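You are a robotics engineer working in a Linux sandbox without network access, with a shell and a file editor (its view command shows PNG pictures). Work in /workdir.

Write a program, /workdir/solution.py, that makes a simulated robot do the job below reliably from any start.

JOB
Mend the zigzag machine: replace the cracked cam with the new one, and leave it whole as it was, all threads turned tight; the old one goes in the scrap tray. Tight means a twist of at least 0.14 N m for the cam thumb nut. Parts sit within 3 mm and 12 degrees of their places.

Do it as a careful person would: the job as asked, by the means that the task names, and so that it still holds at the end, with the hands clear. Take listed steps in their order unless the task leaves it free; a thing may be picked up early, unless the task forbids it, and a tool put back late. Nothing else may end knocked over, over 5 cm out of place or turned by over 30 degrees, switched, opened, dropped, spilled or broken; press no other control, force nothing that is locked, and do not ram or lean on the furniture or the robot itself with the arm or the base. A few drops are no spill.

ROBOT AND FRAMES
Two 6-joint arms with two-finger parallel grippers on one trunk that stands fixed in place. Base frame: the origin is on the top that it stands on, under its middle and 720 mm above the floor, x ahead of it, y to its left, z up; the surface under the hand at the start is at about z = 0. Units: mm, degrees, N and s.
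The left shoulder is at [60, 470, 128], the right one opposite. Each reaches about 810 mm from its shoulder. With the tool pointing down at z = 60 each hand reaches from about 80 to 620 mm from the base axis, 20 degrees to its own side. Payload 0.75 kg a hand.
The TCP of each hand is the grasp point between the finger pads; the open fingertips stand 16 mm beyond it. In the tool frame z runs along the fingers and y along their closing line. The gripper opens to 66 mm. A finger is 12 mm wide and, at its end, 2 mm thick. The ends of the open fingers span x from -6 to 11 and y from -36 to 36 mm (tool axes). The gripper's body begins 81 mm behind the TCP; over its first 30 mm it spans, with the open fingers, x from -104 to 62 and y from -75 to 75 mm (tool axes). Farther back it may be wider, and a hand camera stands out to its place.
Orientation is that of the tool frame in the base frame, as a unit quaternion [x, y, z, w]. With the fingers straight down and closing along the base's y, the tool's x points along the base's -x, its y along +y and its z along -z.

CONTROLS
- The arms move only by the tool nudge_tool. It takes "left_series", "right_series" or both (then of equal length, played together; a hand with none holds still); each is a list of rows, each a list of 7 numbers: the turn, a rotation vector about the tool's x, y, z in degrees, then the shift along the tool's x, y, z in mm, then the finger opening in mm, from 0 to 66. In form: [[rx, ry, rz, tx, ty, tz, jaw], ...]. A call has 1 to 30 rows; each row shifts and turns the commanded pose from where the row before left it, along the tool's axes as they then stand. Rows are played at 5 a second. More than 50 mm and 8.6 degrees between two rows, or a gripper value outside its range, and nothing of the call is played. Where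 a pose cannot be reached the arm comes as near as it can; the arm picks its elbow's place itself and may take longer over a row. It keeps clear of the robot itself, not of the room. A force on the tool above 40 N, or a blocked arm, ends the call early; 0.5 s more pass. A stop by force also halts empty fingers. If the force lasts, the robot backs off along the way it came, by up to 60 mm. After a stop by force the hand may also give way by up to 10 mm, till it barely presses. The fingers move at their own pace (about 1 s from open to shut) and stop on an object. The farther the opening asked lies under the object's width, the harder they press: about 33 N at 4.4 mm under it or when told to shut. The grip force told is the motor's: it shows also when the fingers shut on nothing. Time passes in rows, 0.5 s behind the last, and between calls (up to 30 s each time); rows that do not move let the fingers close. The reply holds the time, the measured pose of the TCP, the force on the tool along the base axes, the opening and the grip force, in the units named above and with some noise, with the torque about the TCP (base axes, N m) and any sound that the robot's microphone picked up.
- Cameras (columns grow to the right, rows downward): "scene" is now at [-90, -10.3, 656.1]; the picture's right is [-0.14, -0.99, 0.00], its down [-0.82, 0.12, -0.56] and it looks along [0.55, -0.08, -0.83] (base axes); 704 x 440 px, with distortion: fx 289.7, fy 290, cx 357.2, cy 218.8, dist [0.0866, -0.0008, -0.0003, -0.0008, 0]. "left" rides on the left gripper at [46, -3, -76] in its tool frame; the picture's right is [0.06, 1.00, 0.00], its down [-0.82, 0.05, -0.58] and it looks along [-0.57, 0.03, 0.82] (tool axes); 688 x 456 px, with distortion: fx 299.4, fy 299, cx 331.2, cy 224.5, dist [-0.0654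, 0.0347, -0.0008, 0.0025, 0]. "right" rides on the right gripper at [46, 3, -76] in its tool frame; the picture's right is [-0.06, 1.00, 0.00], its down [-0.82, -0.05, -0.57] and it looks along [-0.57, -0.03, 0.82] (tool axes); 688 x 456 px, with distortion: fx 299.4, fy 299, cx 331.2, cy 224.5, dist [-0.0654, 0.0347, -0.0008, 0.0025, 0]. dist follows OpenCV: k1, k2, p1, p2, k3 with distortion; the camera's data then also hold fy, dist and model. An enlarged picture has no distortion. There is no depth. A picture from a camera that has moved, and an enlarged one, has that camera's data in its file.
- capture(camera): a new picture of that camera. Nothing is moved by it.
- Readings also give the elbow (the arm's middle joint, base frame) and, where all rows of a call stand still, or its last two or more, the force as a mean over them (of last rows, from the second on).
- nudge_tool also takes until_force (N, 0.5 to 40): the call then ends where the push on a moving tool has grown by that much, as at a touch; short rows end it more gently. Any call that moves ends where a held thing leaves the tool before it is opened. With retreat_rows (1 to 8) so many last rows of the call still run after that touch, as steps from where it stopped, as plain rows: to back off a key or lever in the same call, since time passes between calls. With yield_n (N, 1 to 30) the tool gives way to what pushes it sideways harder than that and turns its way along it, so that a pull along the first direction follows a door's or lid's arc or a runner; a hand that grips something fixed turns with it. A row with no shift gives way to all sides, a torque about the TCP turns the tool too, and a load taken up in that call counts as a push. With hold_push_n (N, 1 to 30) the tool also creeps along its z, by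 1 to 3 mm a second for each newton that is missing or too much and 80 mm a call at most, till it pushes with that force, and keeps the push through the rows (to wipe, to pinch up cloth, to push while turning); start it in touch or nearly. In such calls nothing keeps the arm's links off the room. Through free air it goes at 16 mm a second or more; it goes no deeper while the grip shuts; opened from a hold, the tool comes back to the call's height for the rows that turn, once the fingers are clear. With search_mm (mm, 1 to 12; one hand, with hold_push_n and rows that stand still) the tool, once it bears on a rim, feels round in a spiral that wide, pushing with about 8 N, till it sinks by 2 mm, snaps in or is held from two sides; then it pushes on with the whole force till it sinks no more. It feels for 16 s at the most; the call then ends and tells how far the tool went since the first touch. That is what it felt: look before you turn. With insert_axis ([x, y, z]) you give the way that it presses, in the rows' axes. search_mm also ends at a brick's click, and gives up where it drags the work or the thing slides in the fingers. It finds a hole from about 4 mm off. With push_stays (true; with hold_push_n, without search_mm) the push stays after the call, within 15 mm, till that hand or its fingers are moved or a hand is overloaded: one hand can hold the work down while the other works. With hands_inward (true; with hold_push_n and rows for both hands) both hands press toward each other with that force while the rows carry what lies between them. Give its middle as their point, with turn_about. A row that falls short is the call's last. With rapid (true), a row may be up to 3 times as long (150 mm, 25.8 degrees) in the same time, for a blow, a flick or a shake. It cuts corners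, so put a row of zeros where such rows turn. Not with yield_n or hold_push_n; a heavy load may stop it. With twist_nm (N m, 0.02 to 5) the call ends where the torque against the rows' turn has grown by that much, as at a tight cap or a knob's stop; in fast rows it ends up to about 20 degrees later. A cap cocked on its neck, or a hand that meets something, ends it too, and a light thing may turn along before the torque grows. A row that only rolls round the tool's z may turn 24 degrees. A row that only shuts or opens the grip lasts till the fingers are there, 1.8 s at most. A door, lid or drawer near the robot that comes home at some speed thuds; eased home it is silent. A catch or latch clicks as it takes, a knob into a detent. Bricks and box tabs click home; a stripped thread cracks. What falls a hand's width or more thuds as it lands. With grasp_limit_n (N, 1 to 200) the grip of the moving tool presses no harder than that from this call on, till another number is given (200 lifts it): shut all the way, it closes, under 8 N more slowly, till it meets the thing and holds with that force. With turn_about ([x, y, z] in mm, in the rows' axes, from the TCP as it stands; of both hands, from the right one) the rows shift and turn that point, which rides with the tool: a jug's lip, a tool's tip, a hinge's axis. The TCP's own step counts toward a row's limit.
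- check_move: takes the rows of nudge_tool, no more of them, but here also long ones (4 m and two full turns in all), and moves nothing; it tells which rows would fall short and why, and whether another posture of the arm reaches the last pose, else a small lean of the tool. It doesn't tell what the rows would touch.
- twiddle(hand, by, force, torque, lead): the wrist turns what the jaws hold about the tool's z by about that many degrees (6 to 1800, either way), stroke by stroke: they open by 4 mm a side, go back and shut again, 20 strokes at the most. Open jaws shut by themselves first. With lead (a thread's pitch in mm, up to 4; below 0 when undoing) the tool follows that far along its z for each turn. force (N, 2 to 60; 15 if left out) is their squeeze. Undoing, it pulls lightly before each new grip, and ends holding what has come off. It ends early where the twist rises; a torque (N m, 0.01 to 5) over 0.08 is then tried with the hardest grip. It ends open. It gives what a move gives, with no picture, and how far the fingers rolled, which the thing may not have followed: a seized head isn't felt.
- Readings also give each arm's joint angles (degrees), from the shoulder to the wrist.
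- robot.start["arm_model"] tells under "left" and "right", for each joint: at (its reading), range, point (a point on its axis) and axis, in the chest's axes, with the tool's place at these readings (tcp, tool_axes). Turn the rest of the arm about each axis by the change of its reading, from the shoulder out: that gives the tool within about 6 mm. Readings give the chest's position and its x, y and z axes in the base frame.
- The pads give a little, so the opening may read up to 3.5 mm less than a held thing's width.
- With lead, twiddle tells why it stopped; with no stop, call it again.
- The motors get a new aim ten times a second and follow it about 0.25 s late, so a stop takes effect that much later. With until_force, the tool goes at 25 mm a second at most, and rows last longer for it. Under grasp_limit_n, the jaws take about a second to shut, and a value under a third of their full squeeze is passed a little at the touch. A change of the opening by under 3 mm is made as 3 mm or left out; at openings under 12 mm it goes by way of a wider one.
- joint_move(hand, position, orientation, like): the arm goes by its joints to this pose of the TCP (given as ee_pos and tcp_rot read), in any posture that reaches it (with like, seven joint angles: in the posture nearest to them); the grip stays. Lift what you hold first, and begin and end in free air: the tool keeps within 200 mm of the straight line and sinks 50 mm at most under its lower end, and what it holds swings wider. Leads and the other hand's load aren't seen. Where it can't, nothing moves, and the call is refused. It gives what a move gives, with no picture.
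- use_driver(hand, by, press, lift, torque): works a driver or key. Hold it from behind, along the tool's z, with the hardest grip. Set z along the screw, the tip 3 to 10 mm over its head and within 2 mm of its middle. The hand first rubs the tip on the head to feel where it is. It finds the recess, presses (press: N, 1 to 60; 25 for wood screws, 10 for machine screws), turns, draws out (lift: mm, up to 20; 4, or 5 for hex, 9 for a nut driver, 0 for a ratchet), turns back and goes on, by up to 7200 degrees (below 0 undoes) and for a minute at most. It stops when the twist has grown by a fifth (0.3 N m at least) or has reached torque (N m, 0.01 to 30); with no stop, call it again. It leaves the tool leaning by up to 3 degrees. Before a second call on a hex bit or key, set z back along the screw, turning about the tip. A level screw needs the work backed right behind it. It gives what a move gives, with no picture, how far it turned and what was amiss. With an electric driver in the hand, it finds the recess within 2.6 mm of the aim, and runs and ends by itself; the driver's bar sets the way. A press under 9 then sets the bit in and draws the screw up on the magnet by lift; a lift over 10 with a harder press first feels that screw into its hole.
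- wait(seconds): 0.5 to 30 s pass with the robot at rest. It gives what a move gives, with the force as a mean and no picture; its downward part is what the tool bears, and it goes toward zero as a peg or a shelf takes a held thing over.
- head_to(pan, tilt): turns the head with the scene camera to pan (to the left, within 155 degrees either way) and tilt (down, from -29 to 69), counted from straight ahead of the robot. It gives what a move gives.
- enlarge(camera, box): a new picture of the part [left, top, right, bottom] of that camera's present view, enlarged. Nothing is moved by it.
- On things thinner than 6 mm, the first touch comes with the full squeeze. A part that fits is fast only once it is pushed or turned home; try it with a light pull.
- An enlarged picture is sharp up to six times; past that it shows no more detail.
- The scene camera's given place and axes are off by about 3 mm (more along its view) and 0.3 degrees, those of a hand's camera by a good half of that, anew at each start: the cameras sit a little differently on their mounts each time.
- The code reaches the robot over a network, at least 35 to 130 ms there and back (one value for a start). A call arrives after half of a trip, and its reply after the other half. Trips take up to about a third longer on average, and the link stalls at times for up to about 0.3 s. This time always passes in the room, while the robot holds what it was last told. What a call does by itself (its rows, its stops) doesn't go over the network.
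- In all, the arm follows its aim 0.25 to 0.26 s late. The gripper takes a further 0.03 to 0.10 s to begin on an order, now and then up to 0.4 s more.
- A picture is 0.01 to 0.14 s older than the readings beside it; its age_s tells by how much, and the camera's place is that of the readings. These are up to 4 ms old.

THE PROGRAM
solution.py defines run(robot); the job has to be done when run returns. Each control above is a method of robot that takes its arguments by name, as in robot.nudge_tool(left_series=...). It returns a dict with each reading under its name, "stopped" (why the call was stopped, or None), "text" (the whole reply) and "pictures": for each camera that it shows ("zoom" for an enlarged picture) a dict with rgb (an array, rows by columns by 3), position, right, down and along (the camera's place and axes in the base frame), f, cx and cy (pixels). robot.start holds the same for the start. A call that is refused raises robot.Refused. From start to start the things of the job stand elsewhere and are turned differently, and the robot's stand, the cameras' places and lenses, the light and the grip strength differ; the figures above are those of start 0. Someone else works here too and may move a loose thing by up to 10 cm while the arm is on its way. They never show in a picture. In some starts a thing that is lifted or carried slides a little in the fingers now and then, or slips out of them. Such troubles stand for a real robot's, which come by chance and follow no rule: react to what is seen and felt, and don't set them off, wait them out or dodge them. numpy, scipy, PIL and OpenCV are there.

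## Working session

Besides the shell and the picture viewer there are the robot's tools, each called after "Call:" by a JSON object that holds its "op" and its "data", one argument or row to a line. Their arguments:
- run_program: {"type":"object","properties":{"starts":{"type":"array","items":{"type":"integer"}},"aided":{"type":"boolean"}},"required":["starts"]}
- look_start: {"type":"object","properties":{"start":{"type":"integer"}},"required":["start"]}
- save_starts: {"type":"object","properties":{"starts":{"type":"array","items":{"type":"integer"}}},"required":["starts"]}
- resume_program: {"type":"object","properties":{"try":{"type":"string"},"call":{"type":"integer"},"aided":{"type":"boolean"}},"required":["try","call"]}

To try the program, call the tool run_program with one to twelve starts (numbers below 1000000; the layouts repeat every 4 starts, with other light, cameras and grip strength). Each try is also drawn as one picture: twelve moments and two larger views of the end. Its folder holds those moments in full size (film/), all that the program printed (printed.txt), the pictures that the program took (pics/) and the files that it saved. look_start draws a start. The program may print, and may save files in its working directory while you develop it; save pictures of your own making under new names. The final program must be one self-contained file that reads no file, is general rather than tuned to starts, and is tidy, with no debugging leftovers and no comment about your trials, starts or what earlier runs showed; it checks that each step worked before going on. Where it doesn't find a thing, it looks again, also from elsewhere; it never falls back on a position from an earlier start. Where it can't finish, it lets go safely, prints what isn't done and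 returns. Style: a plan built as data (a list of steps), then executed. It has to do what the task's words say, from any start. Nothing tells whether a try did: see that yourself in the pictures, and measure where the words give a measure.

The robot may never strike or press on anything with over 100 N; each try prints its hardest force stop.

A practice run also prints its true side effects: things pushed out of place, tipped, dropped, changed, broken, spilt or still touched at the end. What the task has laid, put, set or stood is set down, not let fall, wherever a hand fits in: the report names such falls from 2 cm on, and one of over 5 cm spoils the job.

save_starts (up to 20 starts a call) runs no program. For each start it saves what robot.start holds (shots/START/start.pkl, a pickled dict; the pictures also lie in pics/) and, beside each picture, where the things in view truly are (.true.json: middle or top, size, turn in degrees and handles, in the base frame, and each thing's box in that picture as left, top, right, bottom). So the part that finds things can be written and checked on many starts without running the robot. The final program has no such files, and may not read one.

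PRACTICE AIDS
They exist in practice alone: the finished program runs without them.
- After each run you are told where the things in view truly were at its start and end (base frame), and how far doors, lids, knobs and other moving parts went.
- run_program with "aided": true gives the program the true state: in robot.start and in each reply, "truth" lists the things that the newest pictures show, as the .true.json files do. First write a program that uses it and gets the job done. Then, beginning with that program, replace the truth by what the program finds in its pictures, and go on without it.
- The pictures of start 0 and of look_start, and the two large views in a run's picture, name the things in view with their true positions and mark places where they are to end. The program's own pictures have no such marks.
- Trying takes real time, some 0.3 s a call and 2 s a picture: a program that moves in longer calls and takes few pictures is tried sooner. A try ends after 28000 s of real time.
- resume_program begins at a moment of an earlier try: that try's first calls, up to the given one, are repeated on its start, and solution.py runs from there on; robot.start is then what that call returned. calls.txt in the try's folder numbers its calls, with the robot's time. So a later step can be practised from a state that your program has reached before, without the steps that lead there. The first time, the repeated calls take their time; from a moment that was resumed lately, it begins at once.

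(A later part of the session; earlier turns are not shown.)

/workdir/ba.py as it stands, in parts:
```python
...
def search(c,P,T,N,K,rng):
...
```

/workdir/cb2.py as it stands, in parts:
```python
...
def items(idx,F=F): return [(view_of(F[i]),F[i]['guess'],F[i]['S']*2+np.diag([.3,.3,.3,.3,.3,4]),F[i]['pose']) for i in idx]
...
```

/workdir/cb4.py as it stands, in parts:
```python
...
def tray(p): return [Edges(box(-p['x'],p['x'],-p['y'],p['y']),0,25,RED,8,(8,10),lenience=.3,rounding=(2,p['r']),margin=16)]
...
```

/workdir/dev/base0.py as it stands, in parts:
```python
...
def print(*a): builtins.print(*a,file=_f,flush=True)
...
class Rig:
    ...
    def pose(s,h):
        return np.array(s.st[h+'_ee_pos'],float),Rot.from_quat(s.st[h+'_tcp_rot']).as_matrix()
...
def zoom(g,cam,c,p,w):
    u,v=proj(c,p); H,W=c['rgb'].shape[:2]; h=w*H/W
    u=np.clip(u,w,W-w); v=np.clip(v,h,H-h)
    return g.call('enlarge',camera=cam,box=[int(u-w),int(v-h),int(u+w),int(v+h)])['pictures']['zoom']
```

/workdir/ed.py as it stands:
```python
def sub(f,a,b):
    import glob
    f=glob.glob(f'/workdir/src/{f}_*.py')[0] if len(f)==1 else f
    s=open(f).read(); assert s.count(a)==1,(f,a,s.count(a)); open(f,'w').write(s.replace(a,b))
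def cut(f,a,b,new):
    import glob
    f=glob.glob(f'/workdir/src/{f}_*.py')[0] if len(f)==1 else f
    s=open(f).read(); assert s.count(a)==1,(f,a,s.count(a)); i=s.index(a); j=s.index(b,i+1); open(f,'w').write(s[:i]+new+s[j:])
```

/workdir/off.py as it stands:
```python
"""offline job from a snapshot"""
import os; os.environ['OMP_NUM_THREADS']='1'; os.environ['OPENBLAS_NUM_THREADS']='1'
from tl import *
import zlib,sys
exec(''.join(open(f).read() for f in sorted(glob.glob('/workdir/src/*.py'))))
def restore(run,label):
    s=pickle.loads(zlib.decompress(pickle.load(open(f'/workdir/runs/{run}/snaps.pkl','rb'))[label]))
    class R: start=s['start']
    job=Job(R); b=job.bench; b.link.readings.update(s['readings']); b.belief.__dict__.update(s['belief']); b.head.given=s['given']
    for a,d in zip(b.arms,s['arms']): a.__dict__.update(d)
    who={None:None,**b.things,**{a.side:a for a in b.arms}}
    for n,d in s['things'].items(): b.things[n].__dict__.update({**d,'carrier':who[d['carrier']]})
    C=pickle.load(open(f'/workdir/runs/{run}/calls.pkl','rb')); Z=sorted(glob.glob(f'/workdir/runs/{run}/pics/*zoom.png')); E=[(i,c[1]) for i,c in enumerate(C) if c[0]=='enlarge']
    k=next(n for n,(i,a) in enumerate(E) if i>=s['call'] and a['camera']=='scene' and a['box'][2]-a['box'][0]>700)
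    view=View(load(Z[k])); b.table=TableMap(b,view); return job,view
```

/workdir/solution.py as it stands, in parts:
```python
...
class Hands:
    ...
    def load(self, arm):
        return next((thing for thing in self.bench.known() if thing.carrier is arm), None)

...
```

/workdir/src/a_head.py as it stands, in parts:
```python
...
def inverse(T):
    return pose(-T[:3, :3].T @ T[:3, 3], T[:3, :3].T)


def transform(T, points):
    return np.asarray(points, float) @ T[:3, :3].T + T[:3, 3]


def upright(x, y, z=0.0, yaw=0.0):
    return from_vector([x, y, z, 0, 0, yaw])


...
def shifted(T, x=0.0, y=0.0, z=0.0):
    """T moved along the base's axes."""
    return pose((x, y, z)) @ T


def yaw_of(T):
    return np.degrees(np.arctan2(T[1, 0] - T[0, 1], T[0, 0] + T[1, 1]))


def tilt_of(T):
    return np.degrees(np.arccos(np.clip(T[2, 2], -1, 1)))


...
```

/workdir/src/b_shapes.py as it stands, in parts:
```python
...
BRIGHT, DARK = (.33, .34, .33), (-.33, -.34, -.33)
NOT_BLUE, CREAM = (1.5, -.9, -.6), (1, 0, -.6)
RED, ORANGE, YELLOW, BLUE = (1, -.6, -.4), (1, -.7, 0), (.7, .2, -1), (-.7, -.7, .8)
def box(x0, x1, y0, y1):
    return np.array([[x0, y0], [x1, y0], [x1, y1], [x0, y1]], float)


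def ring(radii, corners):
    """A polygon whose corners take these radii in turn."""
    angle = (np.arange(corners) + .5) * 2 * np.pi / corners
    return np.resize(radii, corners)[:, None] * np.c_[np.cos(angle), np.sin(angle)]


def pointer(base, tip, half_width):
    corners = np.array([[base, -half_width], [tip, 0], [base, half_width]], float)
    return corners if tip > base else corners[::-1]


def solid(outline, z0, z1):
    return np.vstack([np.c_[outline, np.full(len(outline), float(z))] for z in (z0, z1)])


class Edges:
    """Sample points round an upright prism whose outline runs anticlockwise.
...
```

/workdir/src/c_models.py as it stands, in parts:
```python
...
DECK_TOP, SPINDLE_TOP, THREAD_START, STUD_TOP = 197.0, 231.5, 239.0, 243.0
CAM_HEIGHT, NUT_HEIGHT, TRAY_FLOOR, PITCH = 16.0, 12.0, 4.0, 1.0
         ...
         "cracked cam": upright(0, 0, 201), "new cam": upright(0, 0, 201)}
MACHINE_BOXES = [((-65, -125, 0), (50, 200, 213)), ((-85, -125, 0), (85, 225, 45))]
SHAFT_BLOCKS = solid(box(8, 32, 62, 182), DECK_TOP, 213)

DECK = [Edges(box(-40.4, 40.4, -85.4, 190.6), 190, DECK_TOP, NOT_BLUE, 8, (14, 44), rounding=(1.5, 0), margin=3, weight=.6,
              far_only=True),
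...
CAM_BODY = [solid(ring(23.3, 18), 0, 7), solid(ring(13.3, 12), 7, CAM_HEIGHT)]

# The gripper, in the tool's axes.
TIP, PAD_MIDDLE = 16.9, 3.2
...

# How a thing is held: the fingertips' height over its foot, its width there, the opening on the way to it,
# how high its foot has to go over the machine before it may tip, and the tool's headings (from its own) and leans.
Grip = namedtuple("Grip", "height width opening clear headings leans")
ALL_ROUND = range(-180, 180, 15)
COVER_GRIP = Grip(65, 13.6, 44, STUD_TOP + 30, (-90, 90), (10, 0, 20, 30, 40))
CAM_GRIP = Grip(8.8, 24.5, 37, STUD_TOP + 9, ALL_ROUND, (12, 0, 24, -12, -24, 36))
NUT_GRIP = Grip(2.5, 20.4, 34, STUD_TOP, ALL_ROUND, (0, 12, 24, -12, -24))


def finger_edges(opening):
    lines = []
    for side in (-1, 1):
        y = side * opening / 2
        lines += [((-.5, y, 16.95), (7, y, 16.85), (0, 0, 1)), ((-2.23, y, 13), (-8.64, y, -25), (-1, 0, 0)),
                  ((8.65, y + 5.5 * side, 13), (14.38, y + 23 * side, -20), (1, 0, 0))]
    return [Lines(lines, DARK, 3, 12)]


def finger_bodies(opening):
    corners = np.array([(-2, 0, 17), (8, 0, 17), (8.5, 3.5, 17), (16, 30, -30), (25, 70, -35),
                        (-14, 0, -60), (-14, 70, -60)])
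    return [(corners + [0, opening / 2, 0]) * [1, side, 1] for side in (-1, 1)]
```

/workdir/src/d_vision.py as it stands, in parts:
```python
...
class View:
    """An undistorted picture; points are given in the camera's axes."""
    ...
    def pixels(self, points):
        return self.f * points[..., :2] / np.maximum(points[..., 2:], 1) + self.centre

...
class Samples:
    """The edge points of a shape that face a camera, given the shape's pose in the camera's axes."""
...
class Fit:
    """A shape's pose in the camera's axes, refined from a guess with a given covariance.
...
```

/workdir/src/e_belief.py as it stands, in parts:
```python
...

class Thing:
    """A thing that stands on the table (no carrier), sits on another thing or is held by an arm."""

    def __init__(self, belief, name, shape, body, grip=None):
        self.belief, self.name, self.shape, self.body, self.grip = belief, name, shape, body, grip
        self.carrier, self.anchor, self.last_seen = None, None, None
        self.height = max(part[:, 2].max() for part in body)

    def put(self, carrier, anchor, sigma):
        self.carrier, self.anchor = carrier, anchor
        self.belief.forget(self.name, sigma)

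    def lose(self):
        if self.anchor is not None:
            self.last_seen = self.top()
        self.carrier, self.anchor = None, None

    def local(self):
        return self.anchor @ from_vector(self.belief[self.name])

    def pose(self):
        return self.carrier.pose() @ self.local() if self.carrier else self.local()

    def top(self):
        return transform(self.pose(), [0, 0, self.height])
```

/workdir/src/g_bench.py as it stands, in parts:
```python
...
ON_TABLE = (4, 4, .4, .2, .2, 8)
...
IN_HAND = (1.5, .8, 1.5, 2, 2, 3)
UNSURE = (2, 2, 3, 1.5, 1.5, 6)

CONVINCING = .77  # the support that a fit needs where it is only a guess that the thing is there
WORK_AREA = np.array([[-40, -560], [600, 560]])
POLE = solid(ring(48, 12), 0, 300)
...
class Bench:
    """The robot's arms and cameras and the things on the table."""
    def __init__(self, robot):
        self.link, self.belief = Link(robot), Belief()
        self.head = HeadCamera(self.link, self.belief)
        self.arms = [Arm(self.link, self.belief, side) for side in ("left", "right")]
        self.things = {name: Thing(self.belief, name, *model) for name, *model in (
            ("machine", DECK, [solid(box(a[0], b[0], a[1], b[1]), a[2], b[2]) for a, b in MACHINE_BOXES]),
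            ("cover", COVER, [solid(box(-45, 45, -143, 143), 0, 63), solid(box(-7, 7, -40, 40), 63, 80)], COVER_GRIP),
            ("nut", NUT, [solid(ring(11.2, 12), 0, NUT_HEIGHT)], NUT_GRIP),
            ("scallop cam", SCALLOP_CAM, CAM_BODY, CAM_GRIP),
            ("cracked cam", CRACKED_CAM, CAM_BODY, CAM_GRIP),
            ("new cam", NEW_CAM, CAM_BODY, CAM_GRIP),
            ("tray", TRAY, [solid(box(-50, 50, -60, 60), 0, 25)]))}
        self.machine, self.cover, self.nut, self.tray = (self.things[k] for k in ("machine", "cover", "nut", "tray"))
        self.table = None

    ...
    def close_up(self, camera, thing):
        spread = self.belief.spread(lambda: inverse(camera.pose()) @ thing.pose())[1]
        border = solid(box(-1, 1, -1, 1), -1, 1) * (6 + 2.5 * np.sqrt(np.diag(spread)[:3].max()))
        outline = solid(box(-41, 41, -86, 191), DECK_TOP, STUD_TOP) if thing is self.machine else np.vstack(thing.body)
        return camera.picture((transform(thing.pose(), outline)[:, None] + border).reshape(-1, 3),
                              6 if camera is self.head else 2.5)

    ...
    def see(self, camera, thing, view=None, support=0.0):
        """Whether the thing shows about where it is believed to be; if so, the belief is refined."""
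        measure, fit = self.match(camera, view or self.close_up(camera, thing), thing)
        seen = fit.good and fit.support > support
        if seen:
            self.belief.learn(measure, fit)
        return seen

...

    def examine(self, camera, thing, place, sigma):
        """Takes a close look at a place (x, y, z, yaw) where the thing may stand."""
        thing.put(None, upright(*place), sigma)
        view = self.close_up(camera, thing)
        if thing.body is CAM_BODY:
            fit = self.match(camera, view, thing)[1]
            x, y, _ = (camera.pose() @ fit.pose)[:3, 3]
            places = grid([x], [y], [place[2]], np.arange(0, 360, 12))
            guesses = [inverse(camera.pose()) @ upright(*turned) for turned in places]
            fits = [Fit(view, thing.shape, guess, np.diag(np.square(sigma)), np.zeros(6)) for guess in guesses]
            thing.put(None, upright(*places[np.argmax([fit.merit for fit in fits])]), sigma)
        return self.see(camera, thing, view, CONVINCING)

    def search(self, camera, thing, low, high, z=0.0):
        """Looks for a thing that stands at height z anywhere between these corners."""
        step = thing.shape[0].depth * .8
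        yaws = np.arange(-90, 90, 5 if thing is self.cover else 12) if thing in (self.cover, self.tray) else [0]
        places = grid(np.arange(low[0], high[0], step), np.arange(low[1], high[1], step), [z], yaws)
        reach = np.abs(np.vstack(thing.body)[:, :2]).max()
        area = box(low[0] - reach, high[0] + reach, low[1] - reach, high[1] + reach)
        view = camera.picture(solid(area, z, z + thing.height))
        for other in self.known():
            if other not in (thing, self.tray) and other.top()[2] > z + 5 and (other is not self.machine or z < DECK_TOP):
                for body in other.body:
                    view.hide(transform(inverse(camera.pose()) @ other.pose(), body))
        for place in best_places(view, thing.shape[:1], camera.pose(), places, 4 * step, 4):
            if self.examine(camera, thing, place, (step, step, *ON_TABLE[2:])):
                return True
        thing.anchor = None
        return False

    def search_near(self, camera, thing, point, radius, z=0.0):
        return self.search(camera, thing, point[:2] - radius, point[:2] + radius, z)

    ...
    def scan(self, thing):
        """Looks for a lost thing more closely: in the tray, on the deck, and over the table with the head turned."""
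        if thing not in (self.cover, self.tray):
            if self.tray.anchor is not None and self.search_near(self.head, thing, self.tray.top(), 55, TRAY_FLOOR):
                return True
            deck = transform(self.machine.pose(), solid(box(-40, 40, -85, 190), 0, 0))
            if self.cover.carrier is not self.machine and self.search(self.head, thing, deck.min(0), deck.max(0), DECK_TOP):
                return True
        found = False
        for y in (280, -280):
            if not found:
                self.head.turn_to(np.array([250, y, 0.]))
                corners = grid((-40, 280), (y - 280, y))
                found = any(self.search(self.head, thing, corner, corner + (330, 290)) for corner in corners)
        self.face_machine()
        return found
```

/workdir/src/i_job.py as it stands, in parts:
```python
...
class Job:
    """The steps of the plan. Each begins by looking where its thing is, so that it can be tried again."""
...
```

```bash
cd /workdir && cp final_045.py solution.py && python3 - <<'EOF'
import glob,re,cv2,json,numpy as np,pickle
tiles=[]
for d in sorted(glob.glob('runs/047_start*')):
    L=[l for l in open(d+'/log.txt') if 'LIES' in l and "'centre'" in l]
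    calls=pickle.load(open(d+'/calls.pkl','rb')); zooms=sorted(glob.glob(d+'/pics/*zoom.png'))
    for l in L:
        n=int(l[1:l.index(']')]); t=eval(l[l.index('{'):])
        if t['tilt']==0 and t['centre'][2]>240: continue
        k=sum(c[0]=='enlarge' for c in calls[:n])-1
        j=json.load(open(zooms[k][:-3]+'json')); im=cv2.imread(zooms[k])
        R=np.array([j[a] for a in('right','down','along')]); x=R@(np.array(t['centre'])-j['position']); c=j['f']*x[:2]/x[2]+[j['cx'],j['cy']]; h=int(j['f']*36/x[2])
        im=cv2.copyMakeBorder(im,300,300,300,300,0); u,v=(c+300).astype(int)
        tile=cv2.resize(im[v-h:v+h,u-h:u+h],(200,200),interpolation=cv2.INTER_CUBIC); cv2.putText(tile,f"{d[14:]} {t['name'][:7]} {t['tilt']}",(2,14),0,.5,(0,0,255),1); tiles.append(tile)
while len(tiles)%7: tiles.append(0*tiles[0])
cv2.imwrite('/tmp/t.png',np.vstack([np.hstack(tiles[i:i+7]) for i in range(0,len(tiles),7)]))
s=pickle.load(open(glob.glob('shots/*/start.pkl')[0],'rb')); print(s['arm_model']['left']['range'], s['arm_model']['left']['point'])
EOF
cat ed.py; sed -n 1,60p mock.py
```

```text
[[-175.0, 175.0], [-104.0, 70.0], [0.0, 0.0], [2.0, 178.0], [-175.0, 175.0], [-105.0, 126.0], [-175.0, 175.0]] [[60.0, 470.0, -48.0], [60.0, 470.0, 0.0], [60.0, 470.0, 0.0], [18.2, 469.9, 303.0], [208.3, 470.5, 365.1], [303.4, 470.8, 396.1], [301.8, 470.6, 291.4]]
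def sub(f,a,b):
    import glob
    f=glob.glob(f'/workdir/src/{f}_*.py')[0] if len(f)==1 else f
    s=open(f).read(); assert s.count(a)==1,(f,a,s.count(a)); open(f,'w').write(s.replace(a,b))
def cut(f,a,b,new):
    import glob
    f=glob.glob(f'/workdir/src/{f}_*.py')[0] if len(f)==1 else f
    s=open(f).read(); assert s.count(a)==1,(f,a,s.count(a)); i=s.index(a); j=s.index(b,i+1); open(f,'w').write(s[:i]+new+s[j:])
"""dry run of the plan on made-up layouts: perfect kinematics, perfect sight; reports reach trouble and collisions"""
from off import *
import multiprocessing as mp, traceback, builtins, collections
S=pickle.loads(zlib.decompress(pickle.load(open('/workdir/runs/029_start50/snaps.pkl','rb'))['1']))
W={}
def inside(hull_eq,P,m=0): return ((P@hull_eq[:,:3].T+hull_eq[:,3])<m).all(1)
from scipy.spatial import ConvexHull
def obstacles(b,arm):
    O={'leaflet':W['leaflet'],'pole':POLE}
    for t in b.things.values():
        if t.name in('machine','cover','tray') and not isinstance(t.carrier,Arm) and t.anchor is not None:
            for k,body in enumerate(t.body[:1] if t.name=='cover' else t.body): O[t.name+str(k)]=transform(t.pose(),body)
    return {k:ConvexHull(v).equations for k,v in O.items()}
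def play(self,aims):
    b=W['job'].bench; O=obstacles(b,self); load=W['job'].hands.load(self)
    for q in aims:
        if abs(q-self.joints).max()>40: W['notes'].add(f'jump {abs(q-self.joints).argmax()} in {W["step"]}')
        self.joints=q; T=self.pose(); tips=(T@TIPS)[:3,3]
        P=np.vstack([tips+s*(transform(T,HAND_POINTS)-tips) for s in(.5,.75,1)]); e,w=self.chain.pivots(self.chain.links(q))[[2,4]]
        for k,eq in O.items():
            if inside(eq,P).any():
                W['notes'].add(f'hand hits {k} in {W["step"]}'); d=(P@eq[:,:3].T+eq[:,3]).max(1)
                if os.environ.get('V'): builtins.print('   hit',k,'depth',-d.min().round(),'point',HAND_POINTS[d.argmin()%len(HAND_POINTS)],'at',P[d.argmin()].round(),'tips',tips.round(),'tilt',round(tilt_of(T@DOWN)),q.round(),[f.name for f in traceback.extract_stack()[-7:-1]])
            if inside(eq,np.linspace(e,w,10),35).any(): W['notes'].add(f'forearm hits {k} in {W["step"]}')
            if load and k in('leaflet','pole') and inside(eq,transform(load.pose(),np.vstack(load.body))).any(): W['notes'].add(f'load hits {k} in {W["step"]}')
        if load and W['travel']:
            body=np.vstack(load.body); foot=body[body[:,2]==0]; foot=np.vstack([np.linspace(a,c,12) for a,c in zip(foot,np.roll(foot,1,0))]); foot=transform(load.pose(),foot)
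            stack=ConvexHull(transform(b.machine.pose(),solid(ring(23 if load.name in('cover','nut') else 4,8),190,245 if load.name=='cover' else 233 if load.name=='nut' else 243))).equations
            for k,eq in list(O.items())+[('stack',stack)]:
                if k[:4]!='tray' and inside(eq,foot).any(): W['notes'].add(f'load hits {k} in {W["step"]}')
        if P[:,2].min()<0: W['notes'].add('hand in table')
_travel=Arm.travel
def travel(s,*a):
    W['travel']=True
    try: _travel(s,*a)
    finally: W['travel']=False
Arm.travel=travel
_pick=Job.pick
def pick(s,thing,move):
    W['moves'].append(f"{move.arm.side[0]}{tilt_of(move.grip@DOWN):.0f}>({move.target[0,3]:.0f},{move.target[1,3]:.0f})"); _pick(s,thing,move)
Job.pick=pick
Arm.clears_body=lambda s,T:True; Arm.play=play; Arm.aim=lambda s,g,st:g; Arm.find_command=lambda s:None; Arm.opening=lambda s:getattr(s,'_open',66)
def set_jaw(s,o):
    s.jaw=o; b=W['job'].bench; tips=(s.pose()@TIPS)[:3,3]
    t=min((t for t in b.known() if t.grip),key=lambda t:np.linalg.norm(transform(t.pose(),[0,0,t.grip.height])-tips)); s._open=o or t.grip.width; return s._open
Arm.set_jaw=set_jaw
def roll(s,a,pace=0,**k):
    s.joints=s.joints+np.r_[0,0,0,0,0,a*np.sign(s.chain.axes[5]@s.chain.tool[:3,2])]; return 'x' if k and W['job'].bench.nut.local()[2,3]<233.2 else None
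Arm.roll=roll; Job.tighten=lambda s,a:.3
def along(s,arm):
    before=arm.pose(); arm.glide(shifted(before,z=7),step=3)
    if W['step']=='undo the thumb nut': return True
    arm.glide(before); return False
Job.comes_along=along
Bench.see=lambda *a,**k:True; Bench.calibrate_hand_camera=lambda *a:None; HeadCamera.turn_to=lambda *a:None; HeadCamera.picture=lambda *a,**k:None
def search(s,cam,thing,*a): thing.put(None,W[thing.name],ON_TABLE); return True
Bench.search=search
def press(s,thing,target,depth):
    floor=(s.bench.machine.pose()@SEATS[thing.name])[2,3] if target[2,3]>100 else target[2,3]
    if thing.name=='nut' and floor>100: floor=THREAD_START
```

View /tmp/t.png

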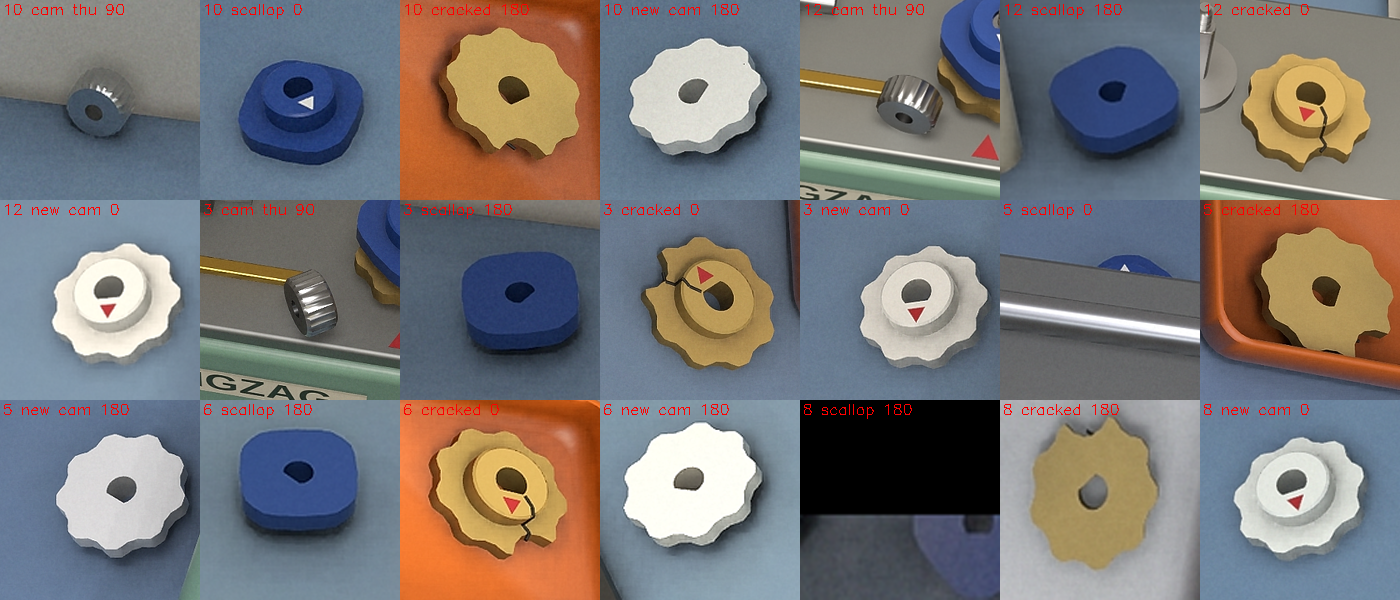

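```bash
cd /workdir && cat off.py; sed -n 60,140p mock.py; grep -n "CAM_BODY\|\.shape\b\|\.body\|\.height\b" src/*.py | grep -v "rgb.shape\|hidden.shape\|bare.shape" | cut -c1-170
```

```text
"""offline job from a snapshot"""
import os; os.environ['OMP_NUM_THREADS']='1'; os.environ['OPENBLAS_NUM_THREADS']='1'
from tl import *
import zlib,sys
exec(''.join(open(f).read() for f in sorted(glob.glob('/workdir/src/*.py'))))
def restore(run,label):
    s=pickle.loads(zlib.decompress(pickle.load(open(f'/workdir/runs/{run}/snaps.pkl','rb'))[label]))
    class R: start=s['start']
    job=Job(R); b=job.bench; b.link.readings.update(s['readings']); b.belief.__dict__.update(s['belief']); b.head.given=s['given']
    for a,d in zip(b.arms,s['arms']): a.__dict__.update(d)
    who={None:None,**b.things,**{a.side:a for a in b.arms}}
    for n,d in s['things'].items(): b.things[n].__dict__.update({**d,'carrier':who[d['carrier']]})
    C=pickle.load(open(f'/workdir/runs/{run}/calls.pkl','rb')); Z=sorted(glob.glob(f'/workdir/runs/{run}/pics/*zoom.png')); E=[(i,c[1]) for i,c in enumerate(C) if c[0]=='enlarge']
    k=next(n for n,(i,a) in enumerate(E) if i>=s['call'] and a['camera']=='scene' and a['box'][2]-a['box'][0]>700)
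    view=View(load(Z[k])); b.table=TableMap(b,view); return job,view
    if thing.name=='nut' and floor>100: floor=THREAD_START
    z=max(target[2,3]-depth,floor); thing.carrier.glide(s.holding(thing,shifted(target,z=z-target[2,3])),step=3); return z-target[2,3]
Hands.press=press
_tm=TableMap.__init__; _paint=None
def tminit(s,bench,view):
    class V(View):
        def __init__(v): pass
    v=V(); L=bench.head.lens; v.f,v.centre=L.f,L.centre; v.hidden=np.zeros_like(L.hidden); to=inverse(bench.head.pose())
    def mask(body): v.hidden[:]=0; v.hide(transform(to,body),0); return v.hidden>0
    im=np.full(L.rgb.shape,120,np.float32); im[mask(solid(box(-50,650,-630,630),0,0))]=(60,90,140); im[mask(W['leaflet'])]=200
    v.rgb=v.soft=im; _tm(s,bench,v)
TableMap.__init__=tminit
def face(s):
    x,y,z=s.machine.top()*[1,1,.4]+[60,60,0]-s.head.given[:3,3]; pan=np.degrees(np.arctan2(y,x)); tilt=min(68,np.degrees(np.arctan2(-z,np.hypot(x,y))))
    s.head.given=pose(s.head.given[:3,3],(from_vector([0,0,0,0,0,pan])@from_vector([0,0,0,0,tilt,0]))[:3,:3]@np.array([[0,0,1],[-1,0,0],[0,-1,0]]))
Bench.face_machine=face
import off
def _p(*a):
    e=sys.exc_info()[2]; where='/'.join(f.name for f in traceback.extract_tb(e)[1:]) if e else ''
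    if 'twist' not in a[0]: W['said'].append(' '.join(a)+' @'+where)
off.print=_p
def layout(seed):
    r=np.random.default_rng(seed); sh=np.array([[60,470],[60,-470]])
    while True:
        m=upright(r.uniform(160,300),r.uniform(-220,140),0,r.uniform(-25,25)) if seed else upright(195,5); s=r.choice([1,1,-1]) if seed else 1
        cam=upright(*((m[0,3]-30+r.uniform(-60,100),m[1,3]+50+s*r.uniform(240,330)) if seed else (165,320)),0,r.uniform(0,360)); tray=upright(*((m[0,3]-50+r.uniform(-50,100),m[1,3]+50-s*r.uniform(290,360)) if seed else (145,-260)),0,r.uniform(-25,25)*bool(seed))
        ly=r.choice([-1,1])*r.uniform(280,380) if seed else -315; leaf=transform(upright(r.uniform(400,480),ly,0,np.sign(ly)*r.uniform(-10,20)),np.vstack([solid(box(-75,75,-190,190),0,0),solid(box(55,60,-190,190),265,265)]))
        if 0<seed<1000:
            G=upright(195+r.uniform(-30,70),5+r.uniform(-70,70),0,r.uniform(-15,15))@upright(-195,-5); j=lambda a=25:r.uniform(-a,a); m=G@upright(195,5); s=r.choice([1,1,-1])
            cam=G@upright(165+j(),57+s*263+j(),0,r.uniform(0,360)); tray=G@upright(145+j(),57-s*317+j(),0,j(15))
            leaf=transform(upright(r.uniform(400,480),-s*r.uniform(290,350),0,-s*r.uniform(-10,20)),np.vstack([solid(box(-75,75,-190,190),0,0),solid(box(55,60,-190,190),265,265)]))
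        B=[transform(m,solid(box(-85,85,-125,225),0,50)),transform(cam,solid(box(-35,35,-35,35),0,50)),transform(tray,solid(box(-55,55,-65,65),0,50)),leaf,POLE]+[solid(ring(118,12),0,50)+[*q,0] for q in sh]
        H=[cv2.convexHull(np.float32(b[:,:2])) for b in B]
        if all(cv2.intersectConvexConvex(a,b)[0]==0 for i,a in enumerate(H) for b in H[:i]) and min(np.linalg.norm(sh-m[:2,3],axis=1))<500: return m,cam,tray,leaf
def one(seed):
    m,cam,tray,leaf=layout(seed); W.update({'cover':m@SEATS['cover'],'new cam':cam,'tray':tray,'leaflet':leaf,'notes':set(),'said':[],'moves':[],'travel':False})
    class R: start=S['start']
    job=W['job']=Job(R); ok=True
    try:
        for st in PLAN:
            W['step']=st.text
            if not job.carry_out(st): ok=False; break
    except Exception: ok=False; W['said'].append(traceback.format_exc()[-400:])
    f=lambda T:f'({T[0,3]:.0f},{T[1,3]:.0f},{yaw_of(T):.0f})'
    return f"{seed:3d} {'ok  ' if ok else 'FAIL'} m{f(m)} cam{f(cam)} tray{f(tray)} leaf{leaf.mean(0)[:2].round()} {sorted(W['notes'])} {' '.join(W['moves']) if os.environ.get('M') else ''}"+''.join('\n        '+s for s in list(dict.fromkeys(W['said'][:]))[:int(os.environ.get('N',1))])
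if __name__=='__main__':
    seeds=range(*map(int,sys.argv[1].split(':'))) if ':' in sys.argv[1] else map(int,sys.argv[1].split(','))
    for l in mp.Pool(2).imap(one,seeds): builtins.print(l,flush=True)
src/c_models.py:35:CAM_BODY = [solid(ring(23.3, 18), 0, 7), solid(ring(13.3, 12), 7, CAM_HEIGHT)]
src/e_belief.py:55:        self.belief, self.name, self.shape, self.body, self.grip = belief, name, shape, body, grip
src/e_belief.py:57:        self.height = max(part[:, 2].max() for part in body)
src/e_belief.py:75:        return transform(self.pose(), [0, 0, self.height])
src/f_arm.py:74:        self.lens, self.size = View(start), np.array(start["rgb"].shape[1::-1])
src/g_bench.py:37:        return self.bases + [transform(thing.pose(), body) for thing in things for body in thing.body]
src/g_bench.py:71:            ("scallop cam", SCALLOP_CAM, CAM_BODY, CAM_GRIP),
src/g_bench.py:72:            ("cracked cam", CRACKED_CAM, CAM_BODY, CAM_GRIP),
src/g_bench.py:73:            ("new cam", NEW_CAM, CAM_BODY, CAM_GRIP),
src/g_bench.py:101:                bodies += [transform(other.pose(), body) for body in other.body]
src/g_bench.py:107:        outline = solid(box(-41, 41, -86, 191), DECK_TOP, STUD_TOP) if thing is self.machine else np.vstack(thing.body)
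src/g_bench.py:120:        return measure, fit_shape(view, thing.shape, measure(), self.belief.spread(measure)[1])
src/g_bench.py:149:        if thing.body is CAM_BODY:
src/g_bench.py:154:            fits = [Fit(view, thing.shape, guess, np.diag(np.square(sigma)), np.zeros(6)) for guess in guesses]
src/g_bench.py:160:        step = thing.shape[0].depth * .8
src/g_bench.py:163:        reach = np.abs(np.vstack(thing.body)[:, :2]).max()
src/g_bench.py:165:        view = camera.picture(solid(area, z, z + thing.height))
src/g_bench.py:168:                for body in other.body:
src/g_bench.py:170:        for place in best_places(view, thing.shape[:1], camera.pose(), places, 4 * step, 4):
src/h_hands.py:7:    return pose((0, 0, grip.height)) @ pointing_down(heading, lean) @ pose((-PAD_MIDDLE, 0, -TIP))
src/h_hands.py:126:        return max(tops + [STUD_TOP + 5]) + 25 + (load.grip.height if load else 0)
src/h_hands.py:177:        for height in (thing.height - thing.grip.height + 12, 0, None):
src/i_job.py:23:        return (np.linalg.norm(off[:2, 3]) < 3 and abs(off[2, 3]) < (4.5 if thing.body is CAM_BODY else 2.5)
src/i_job.py:117:            if thing.pose()[2, 3] < (machine.pose() @ place)[2, 3] + (3.5 if thing.body is CAM_BODY else 2):
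```

```bash
cd /workdir && python3 - <<'EOF'
import sys; sys.path.insert(0,'/workdir')
from ed import *
cut('c','DECK = [Edges','# The gripper, in the tool','''# How a thing is held: the fingertips' height over its foot, its width there, the opening on the way to it,
# how high its foot has to go over the machine before it may tip, and the tool's headings (from its own) and leans.
Grip = namedtuple("Grip", "height width opening clear headings leans")
ALL_ROUND, CAM_LEANS = range(-180, 180, 15), (12, 0, 24, -12, -24, 36)

# A thing's edges as the cameras see them, the convex bodies that it fills, and its grip.
Model = namedtuple("Model", "shape body grip", defaults=[None])

MACHINE = Model(
    [Edges(box(-40.4, 40.4, -85.4, 190.6), 190, DECK_TOP, NOT_BLUE, 8, (14, 44), rounding=(1.5, 0), margin=3, weight=.6,
           far_only=True),
     Edges(box(-17.8, -12.6, 40.6, 154.7), DECK_TOP, 201, YELLOW, 2, (3, 16), rounding=(.8, 0), margin=.7),
     Edges(pointer(-36.2, -26.1, 4.9), DECK_TOP, DECK_TOP, RED, 2, (5,), margin=1.5)],
    [solid(box(-65, 50, -125, 200), 0, 213), solid(box(-85, 85, -125, 225), 0, 45)])
COVER = Model(
    [Edges(box(-45, 45, -142, 142), 0, 62.8, CREAM, 12, (8, 36), rounding=(12.4, 0), margin=16),
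     Edges(box(-6.4, 6.4, -39.1, 39.1), 77.6, 80, DARK, 4, (3, 10), rounding=(1, 0), margin=2.5, weight=.5)],
    [solid(box(-45, 45, -143, 143), 0, 63), solid(box(-7, 7, -40, 40), 63, 80)],
    Grip(65, 13.6, 44, STUD_TOP + 30, (-90, 90), (10, 0, 20, 30, 40)))
NUT = Model(
    [Edges(ring(10.1, 28), NUT_HEIGHT, NUT_HEIGHT, NOT_BLUE, 2, lenience=.6),
     Edges(ring(3.45, 16), NUT_HEIGHT, NUT_HEIGHT, DARK, 1.2, lenience=.6)],
    [solid(ring(11.2, 12), 0, NUT_HEIGHT)],
    Grip(2.5, 20.4, 34, STUD_TOP, ALL_ROUND, (0, 12, 24, -12, -24)))
TRAY = Model(
    [Edges(box(-49.8, 49.8, -59.8, 59.8), 2, 25, ORANGE, 8, (18, 22), rounding=(1, 3), margin=12)],
    [solid(box(-50, 50, -60, 60), 0, 25)])


def cam_models(radii, cue, mark_cue, rim_headings):
    """A cam held by its hub, and upside down and held by its rim. Its mark and its bore's flat lie toward -x."""
    radii, top = np.resize(radii, 36), CAM_HEIGHT
    return (Model([Edges(ring(radii, 36), 0, 7.1, cue, 3, lenience=.4),
                   Edges(np.maximum(ring(5.41, 16), [-3.62, -9]), top, top, DARK, 1.5, lenience=.3, weight=.7),
                   Edges(pointer(-6.1, -11.9, 3.1), top, top, mark_cue, 1, (3,), margin=1)],
                  [solid(ring(23.3, 18), 0, 7), solid(ring(13.3, 12), 7, top)],
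                  Grip(8.8, 24.5, 37, STUD_TOP + 9, ALL_ROUND, CAM_LEANS)),
            Model([Edges(ring(radii[::-1], 36), 8.9, top, cue, 3, lenience=.4),
                   Edges(np.maximum(ring(4.6, 16), [-3.1, -9]), top, top, DARK, 1.5, lenience=.3, weight=1.25)],
                  [solid(ring(23.3, 18), 0, top)],
                  Grip(8.8, 43, 57, STUD_TOP + 9, rim_headings, CAM_LEANS)))


ZIGZAG = [20.85, 20.85, 23, 23]
MODELS = {
    "machine": [MACHINE], "cover": [COVER], "nut": [NUT],
    "scallop cam": cam_models([23, 23, 21.2, 21, 20.5, 21, 21.2, 23, 23], BLUE, BRIGHT, range(-135, 180, 90)),
    "cracked cam": cam_models((5 * ZIGZAG)[:19] + [18.6, 17.3, 16.3, 19.6, 23] + 3 * ZIGZAG, YELLOW, (.3, -1, .2),
                              [heading for heading in ALL_ROUND if not 15 < heading % 180 < 90]),
    "new cam": cam_models(ZIGZAG, BRIGHT, RED, ALL_ROUND), "tray": [TRAY]}

''')
sub('c','MACHINE_BOXES = [((-65, -125, 0), (50, 200, 213)), ((-85, -125, 0), (85, 225, 45))]\n','')
cut('c','\n# How a thing is held: the fingertips\' height over its foot, its width there, the opening on the way to it,\n# how high its foot has to go over the machine before it may tip, and the tool\'s headings (from its own) and leans.\nGrip = namedtuple("Grip", "height width opening clear headings leans")\nALL_ROUND = ','\ndef finger_edges','')
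cut('e','class Thing:','    def put(','''class Thing:
    """A thing that stands on the table (no carrier), sits on another thing or is held by an arm."""

    def __init__(self, belief, name):
        self.belief, self.name, self.is_cam = belief, name, name.endswith("cam")
        self.carrier, self.anchor, self.last_seen = None, None, None
        self.set_side(upturned=False)

    def set_side(self, upturned):
        self.upturned = upturned
        self.shape, self.body, self.grip = MODELS[self.name][upturned]
        self.height = max(part[:, 2].max() for part in self.body)

''')
sub('e','''        self.carrier, self.anchor = None, None

    def local''','''        self.carrier, self.anchor = None, None
        self.set_side(upturned=False)

    def local''')
cut('g','        self.things = {name: Thing','        self.machine, self.cover','        self.things = {name: Thing(self.belief, name) for name in MODELS}\n')
cut('g','    def examine(','    def search(','''    def cam_poses(self, camera, view, cam, place, sigma):
        """Tries a cam at a place either way up and in every turn: for each, the fit's merit, the side and the pose."""
        sight = camera.pose()[:3, 3] - place[:3]
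        for upturned in (False, True):
            cam.set_side(upturned)
            cam.put(None, shifted(upright(*place), *sight[:2] / sight[2] * cam.shape[0].z0), sigma)
            T = camera.pose() @ self.match(camera, view, cam)[1].pose
            T = T if place[2] > 0 else upright(*T[:2, 3])
            for turned in (T @ upright(0, 0, 0, yaw) for yaw in range(0, 360, 12)):
                fit = Fit(view, cam.shape, inverse(camera.pose()) @ turned, np.diag(np.square(sigma)), np.zeros(6))
                yield fit.merit, upturned, turned

    def examine(self, camera, thing, place, step):
        """Takes a close look at a place (x, y, z, yaw) where the thing may stand; off the bare table a cam may lean."""
        sigma = LEANING if thing.is_cam and place[2] > 0 else (step, step, *ON_TABLE[2:])
        thing.put(None, upright(*place), sigma)
        view = self.close_up(camera, thing)
        if thing.is_cam:
            _, upturned, T = max(self.cam_poses(camera, view, thing, place, sigma), key=lambda tried: tried[0])
            thing.set_side(upturned)
            thing.put(None, T, sigma)
        return self.see(camera, thing, view, CONVINCING)

''')
sub('g','self.examine(camera, thing, place, (step, step, *ON_TABLE[2:]))','self.examine(camera, thing, place, step)')
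sub('g','''        thing.anchor = None
        return False

    def search_near''','''        thing.anchor = None
        thing.set_side(upturned=False)
        return False

    def search_near''')
sub('g','UNSURE = (2, 2, 3, 1.5, 1.5, 6)\n','UNSURE = (2, 2, 3, 1.5, 1.5, 6)\nLEANING = (5, 5, 6, 10, 10, 8)\n')
sub('g','[600, 560]])','[640, 560]])')
sub('i','(4.5 if thing.body is CAM_BODY else 2.5)','(4.5 if thing.is_cam else 2.5)')
sub('i','(3.5 if thing.body is CAM_BODY else 2)','(3.5 if thing.is_cam else 2)')
EOF
tail -22 src/c_models.py; cat tl.py | head -30
cat > ex.py <<'EOF'
from off import *
import multiprocessing as mp
def cases(pat):
    for d in sorted(glob.glob(pat)):
        for l in open(d+'/log.txt'):
            if 'LIES' in l and "'centre'" in l and ' head ' in l:
                t=eval(l[l.index('{'):])
                if t['name'].endswith('cam') and t['centre'][2]>0: yield d,int(l[1:l.index(']')]),t
def one(c):
    d,n,t=c; s=pickle.loads(zlib.decompress(pickle.load(open(d+'/snaps.pkl','rb'))['d'+t['name']]))
    class R: start=s['start']
    job=Job(R); b=job.bench; b.link.readings.update(s['readings']); b.belief.__dict__.update(s['belief']); b.head.given=s['given']
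    for a,dd in zip(b.arms,s['arms']): a.__dict__.update(dd)
    who={None:None,**b.things,**{a.side:a for a in b.arms}}
    for nn,dd in s['things'].items(): b.things[nn].__dict__.update({**dd,'carrier':who[dd['carrier']]}); b.things[nn].set_side(dd.get('upturned',False))
    calls=pickle.load(open(d+'/calls.pkl','rb')); zooms=sorted(glob.glob(d+'/pics/*zoom.png')); k=sum(c[0]=='enlarge' for c in calls[:n])-1
    full,close=load(zooms[k-1]),load(zooms[k]); th=b.things[t['name']]; C=np.array(t['centre'])
    b.head.picture=lambda points=None,most=5: View(close if most==6 else full)
    z=DECK_TOP if C[2]>190 else TRAY_FLOOR if C[2]>10 else 0; out=[]
    cp=Bench.cam_poses
    def spy(self,*a):
        r=list(cp(self,*a)); out.append([round(max(m for m,u,_ in r if u==k)) for k in (0,1)]); return r
    b.cam_poses=lambda *a: spy(b,*a)
    mt=b.match; last=[]
    def match(*a): r=mt(*a); last.append(r[1]); return r
    b.match=match
    ok=b.search_near(b.head,th,C,60,z)
    res=f"{th.upturned} err {(transform(th.pose(),[0,0,8])-C).round(1)} tilt {tilt_of(th.pose()):.0f} yaw {yaw_of(th.pose()):.0f}" if ok else ''
    return f"{d[5:]} {t['name']} {C} tilt {t['tilt']} yaw {t['yaw']+90}: {ok} {res} sup {last[-1].support if last else 0:.2f} merits {out}"
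if __name__=='__main__':
    for r in mp.Pool(2).imap(one,list(cases(sys.argv[1]))): print(r,flush=True)
EOF
time python3 ex.py 'runs/047_*'
```

```text
# The gripper, in the tool's axes.
TIP, PAD_MIDDLE = 16.9, 3.2
HAND_POINTS = np.array([(x, side * y, z) for side in (-1, 1) for x, y, z in (
    (20, 75, -81), (-20, 75, -81), (0, 60, -45), (62, 25, -81), (62, 25, -130), (-60, 35, -81), (-104, 25, -81),
    (-140, 25, -100), (-140, 25, -150), (35, 35, -200), (-35, 35, -200))], float)


def finger_edges(opening):
    lines = []
    for side in (-1, 1):
        y = side * opening / 2
        lines += [((-.5, y, 16.95), (7, y, 16.85), (0, 0, 1)), ((-2.23, y, 13), (-8.64, y, -25), (-1, 0, 0)),
                  ((8.65, y + 5.5 * side, 13), (14.38, y + 23 * side, -20), (1, 0, 0))]
    return [Lines(lines, DARK, 3, 12)]


def finger_bodies(opening):
    corners = np.array([(-2, 0, 17), (8, 0, 17), (8.5, 3.5, 17), (16, 30, -30), (25, 70, -35),
                        (-14, 0, -60), (-14, 70, -60)])
    return [(corners + [0, opening / 2, 0]) * [1, side, 1] for side in (-1, 1)]

import numpy as np, json, cv2, glob, pickle
from PIL import Image, ImageDraw
from scipy.spatial.transform import Rotation as Rot
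np.set_printoptions(precision=2,suppress=True,linewidth=200)
def load(f):
    f=f.replace('.png','')
    c=json.load(open(f+'.json'))
    for k in('position','right','down','along'):c[k]=np.array(c[k],float)
    c['rgb']=np.array(Image.open(f+'.png').convert('RGB')); return c
def projP(c,P):
    d=P-c['position']; z=d@c['along']; x=d@c['right']/z; y=d@c['down']/z
    D=c.get('dist')
    if D is not None:
        r=x*x+y*y;k=1+D[0]*r+D[1]*r*r
        x,y=x*k+2*D[2]*x*y+D[3]*(r+2*x*x),y*k+D[2]*(r+2*y*y)+2*D[3]*x*y
    return np.stack([c['f']*x+c['cx'],c.get('fy',c['f'])*y+c['cy']],-1)
def ortho(c,z,x0,x1,y0,y1,s=4,grid=10):
    # image up = +x, right = -y
    xs=x1-(np.arange(int((x1-x0)*s))+.5)/s; ys=y1-(np.arange(int((y1-y0)*s))+.5)/s
    X,Y=np.meshgrid(xs,ys,indexing='ij'); uv=projP(c,np.stack([X,Y,0*X+z],-1)).astype(np.float32)
    im=Image.fromarray(cv2.remap(c['rgb'],uv[...,0],uv[...,1],cv2.INTER_CUBIC)); d=ImageDraw.Draw(im)
    if grid:
        for x in np.arange(np.ceil(x0/grid)*grid,x1,grid):
            v=(x1-x)*s; d.text((0,v-5),str(int(x)),fill=(255,255,0))
            for y in np.arange(np.ceil(y0/grid)*grid,y1,grid):
                u=(y1-y)*s; d.line([u-2,v,u+2,v],fill=(255,255,0)); d.line([u,v-2,u,v+2],fill=(255,255,0))
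        for y in np.arange(np.ceil(y0/grid)*grid,y1,grid):
            d.text(((y1-y)*s-8,0),str(int(y)),fill=(255,255,0))
    return im
def stack(ims,out,cols=1):
047_start10 scallop cam [471. 227.   8.] tilt 0 yaw 40.0: True False err [-0.4  3.   0. ] tilt 0 yaw 40 sup 1.00 merits [[56, 50]]
047_start10 cracked cam [ 152. -282.   12.] tilt 180 yaw 213.0: False  sup 0.33 merits [[19, 17], [31, 37], [19, 16], [18, 15]]
047_start10 new cam [272. 424.   8.] tilt 180 yaw 263.0: False  sup 0.74 merits [[26, 41], [26, 41], [9, 41], [26, 41]]
047_start12 scallop cam [566. 260.   8.] tilt 180 yaw 270.0: True True err [ 3.4 -3.7  0. ] tilt 0 yaw 88 sup 1.00 merits [[38, 56]]
047_start12 cracked cam [185. -37. 205.] tilt 0 yaw -8.0: True False err [ 0.6 -3.3  2.4] tilt 0 yaw -8 sup 0.96 merits [[54, 37]]
047_start12 new cam [185. 292.   8.] tilt 0 yaw 17.0: True False err [ 2.8 -3.8  0.1] tilt 0 yaw 17 sup 0.98 merits [[55, 34]]
047_start3 scallop cam [589. 223.   8.] tilt 180 yaw 242.0: True True err [ 1.  -3.5  0.1] tilt 0 yaw 62 sup 0.89 merits [[35, 50]]
047_start3 cracked cam [  96. -182.    8.] tilt 0 yaw 220.0: True False err [-0.  -3.2  0.1] tilt 0 yaw -141 sup 0.96 merits [[54, 37]]
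047_start3 new cam [168. 279.   8.] tilt 0 yaw 19.0: True False err [-0.5 -3.6  0.1] tilt 0 yaw 19 sup 0.88 merits [[49, 28]]
047_start5 scallop cam [357. 167.   8.] tilt 0 yaw 191.0: False  sup 0.00 merits []
047_start5 cracked cam [ 121. -241.   12.] tilt 180 yaw 250.0: False  sup 0.69 merits [[19, 28], [27, 40], [31, 38], [23, 38]]
047_start5 new cam [170. 268.   8.] tilt 180 yaw 159.0: False  sup 0.73 merits [[25, 38], [25, 38], [24, 38], [23, 39]]
047_start6 scallop cam [515.  83.   8.] tilt 180 yaw 147.0: True True err [3.5 4.4 0. ] tilt 0 yaw -33 sup 0.98 merits [[36, 55]]
047_start6 cracked cam [ 159. -283.   12.] tilt 0 yaw -4.0: False  sup 0.34 merits [[16, 14], [21, 26], [21, 15], [18, 18]]
047_start6 new cam [156. 367.   8.] tilt 180 yaw 183.0: True True err [-0.5  1.2  0.1] tilt 0 yaw 84 sup 0.81 merits [[30, 45]]
047_start8 new cam [167. 319.   8.] tilt 0 yaw 33.0: True False err [ 2. -1.  0.] tilt 0 yaw 33 sup 0.89 merits [[50, 32]]
real	0m50.822s
user	1m32.010s
sys	0m0.496s
```

```bash
cd /workdir && python3 - <<'EOF'
import sys; sys.path.insert(0,'/workdir')
from ed import *
sub('g','self.tray.top(), 55, TRAY_FLOOR','self.tray.top(), 36, TRAY_FLOOR')
sub('ex.py','ok=b.search_near(b.head,th,C,60,z)','''ok=b.search_near(b.head,th,b.tray.top(),36,z) if z==TRAY_FLOOR else b.search_near(b.head,th,C,60,z)
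    if seen:
        f,shape=max(seen,key=lambda s:s[0].support); v=View(close); S=Samples(shape,f.pose); px=v.pixels(transform(f.pose,S.points)); c=px.mean(0).astype(int); h=int(v.f*30/f.pose[2,3]); k=300/(2*h)
        im=cv2.resize(cv2.copyMakeBorder(close['rgb'],200,200,200,200,0)[c[1]+200-h:c[1]+200+h,c[0]+200-h:c[0]+200+h,::-1],(300,300),interpolation=cv2.INTER_CUBIC)
        for p in px: cv2.circle(im,tuple(np.round((p-c+h+.5)*k-.5).astype(int).tolist()),1,(0,255,0),-1)
        cv2.putText(im,f'{d[5:]} {f.support:.2f}',(2,14),0,.5,(0,0,255),1); cv2.imwrite(f"/tmp/ex/{d[5:]}_{t['name'][:3]}.png",im)''')
sub('ex.py','''    b.match=match
''','''    b.match=match; seen=[]; se=b.see
    def see(*a): r=se(*a); seen.append((last[-1],th.shape)); return r
    b.see=see
''')
sub('ex.py','''print(r,flush=True)''','''print(r,flush=True)
    T=[cv2.imread(f) for f in sorted(glob.glob('/tmp/ex/*.png'))]
    while len(T)%5: T.append(0*T[0])
    cv2.imwrite('/tmp/t.png',np.vstack([np.hstack(T[i:i+5]) for i in range(0,len(T),5)]))''')
EOF
mkdir -p /tmp/ex; python3 ex.py 'runs/047_*' | grep "cracked"
```

```text
047_start10 cracked cam [ 152. -282.   12.] tilt 180 yaw 213.0: False  sup 0.30 merits [[29, 37], [16, 14], [16, 18], [16, 16]]
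047_start12 cracked cam [185. -37. 205.] tilt 0 yaw -8.0: True False err [ 0.6 -3.3  2.4] tilt 0 yaw -8 sup 0.96 merits [[54, 37]]
047_start3 cracked cam [  96. -182.    8.] tilt 0 yaw 220.0: True False err [-0.  -3.2  0.1] tilt 0 yaw -141 sup 0.96 merits [[54, 37]]
047_start5 cracked cam [ 121. -241.   12.] tilt 180 yaw 250.0: False  sup 0.23 merits [[22, 38], [28, 40], [31, 38], [13, 13]]
047_start6 cracked cam [ 159. -283.   12.] tilt 0 yaw -4.0: False  sup 0.21 merits [[16, 19], [17, 14], [13, 14], [14, 12]]
```

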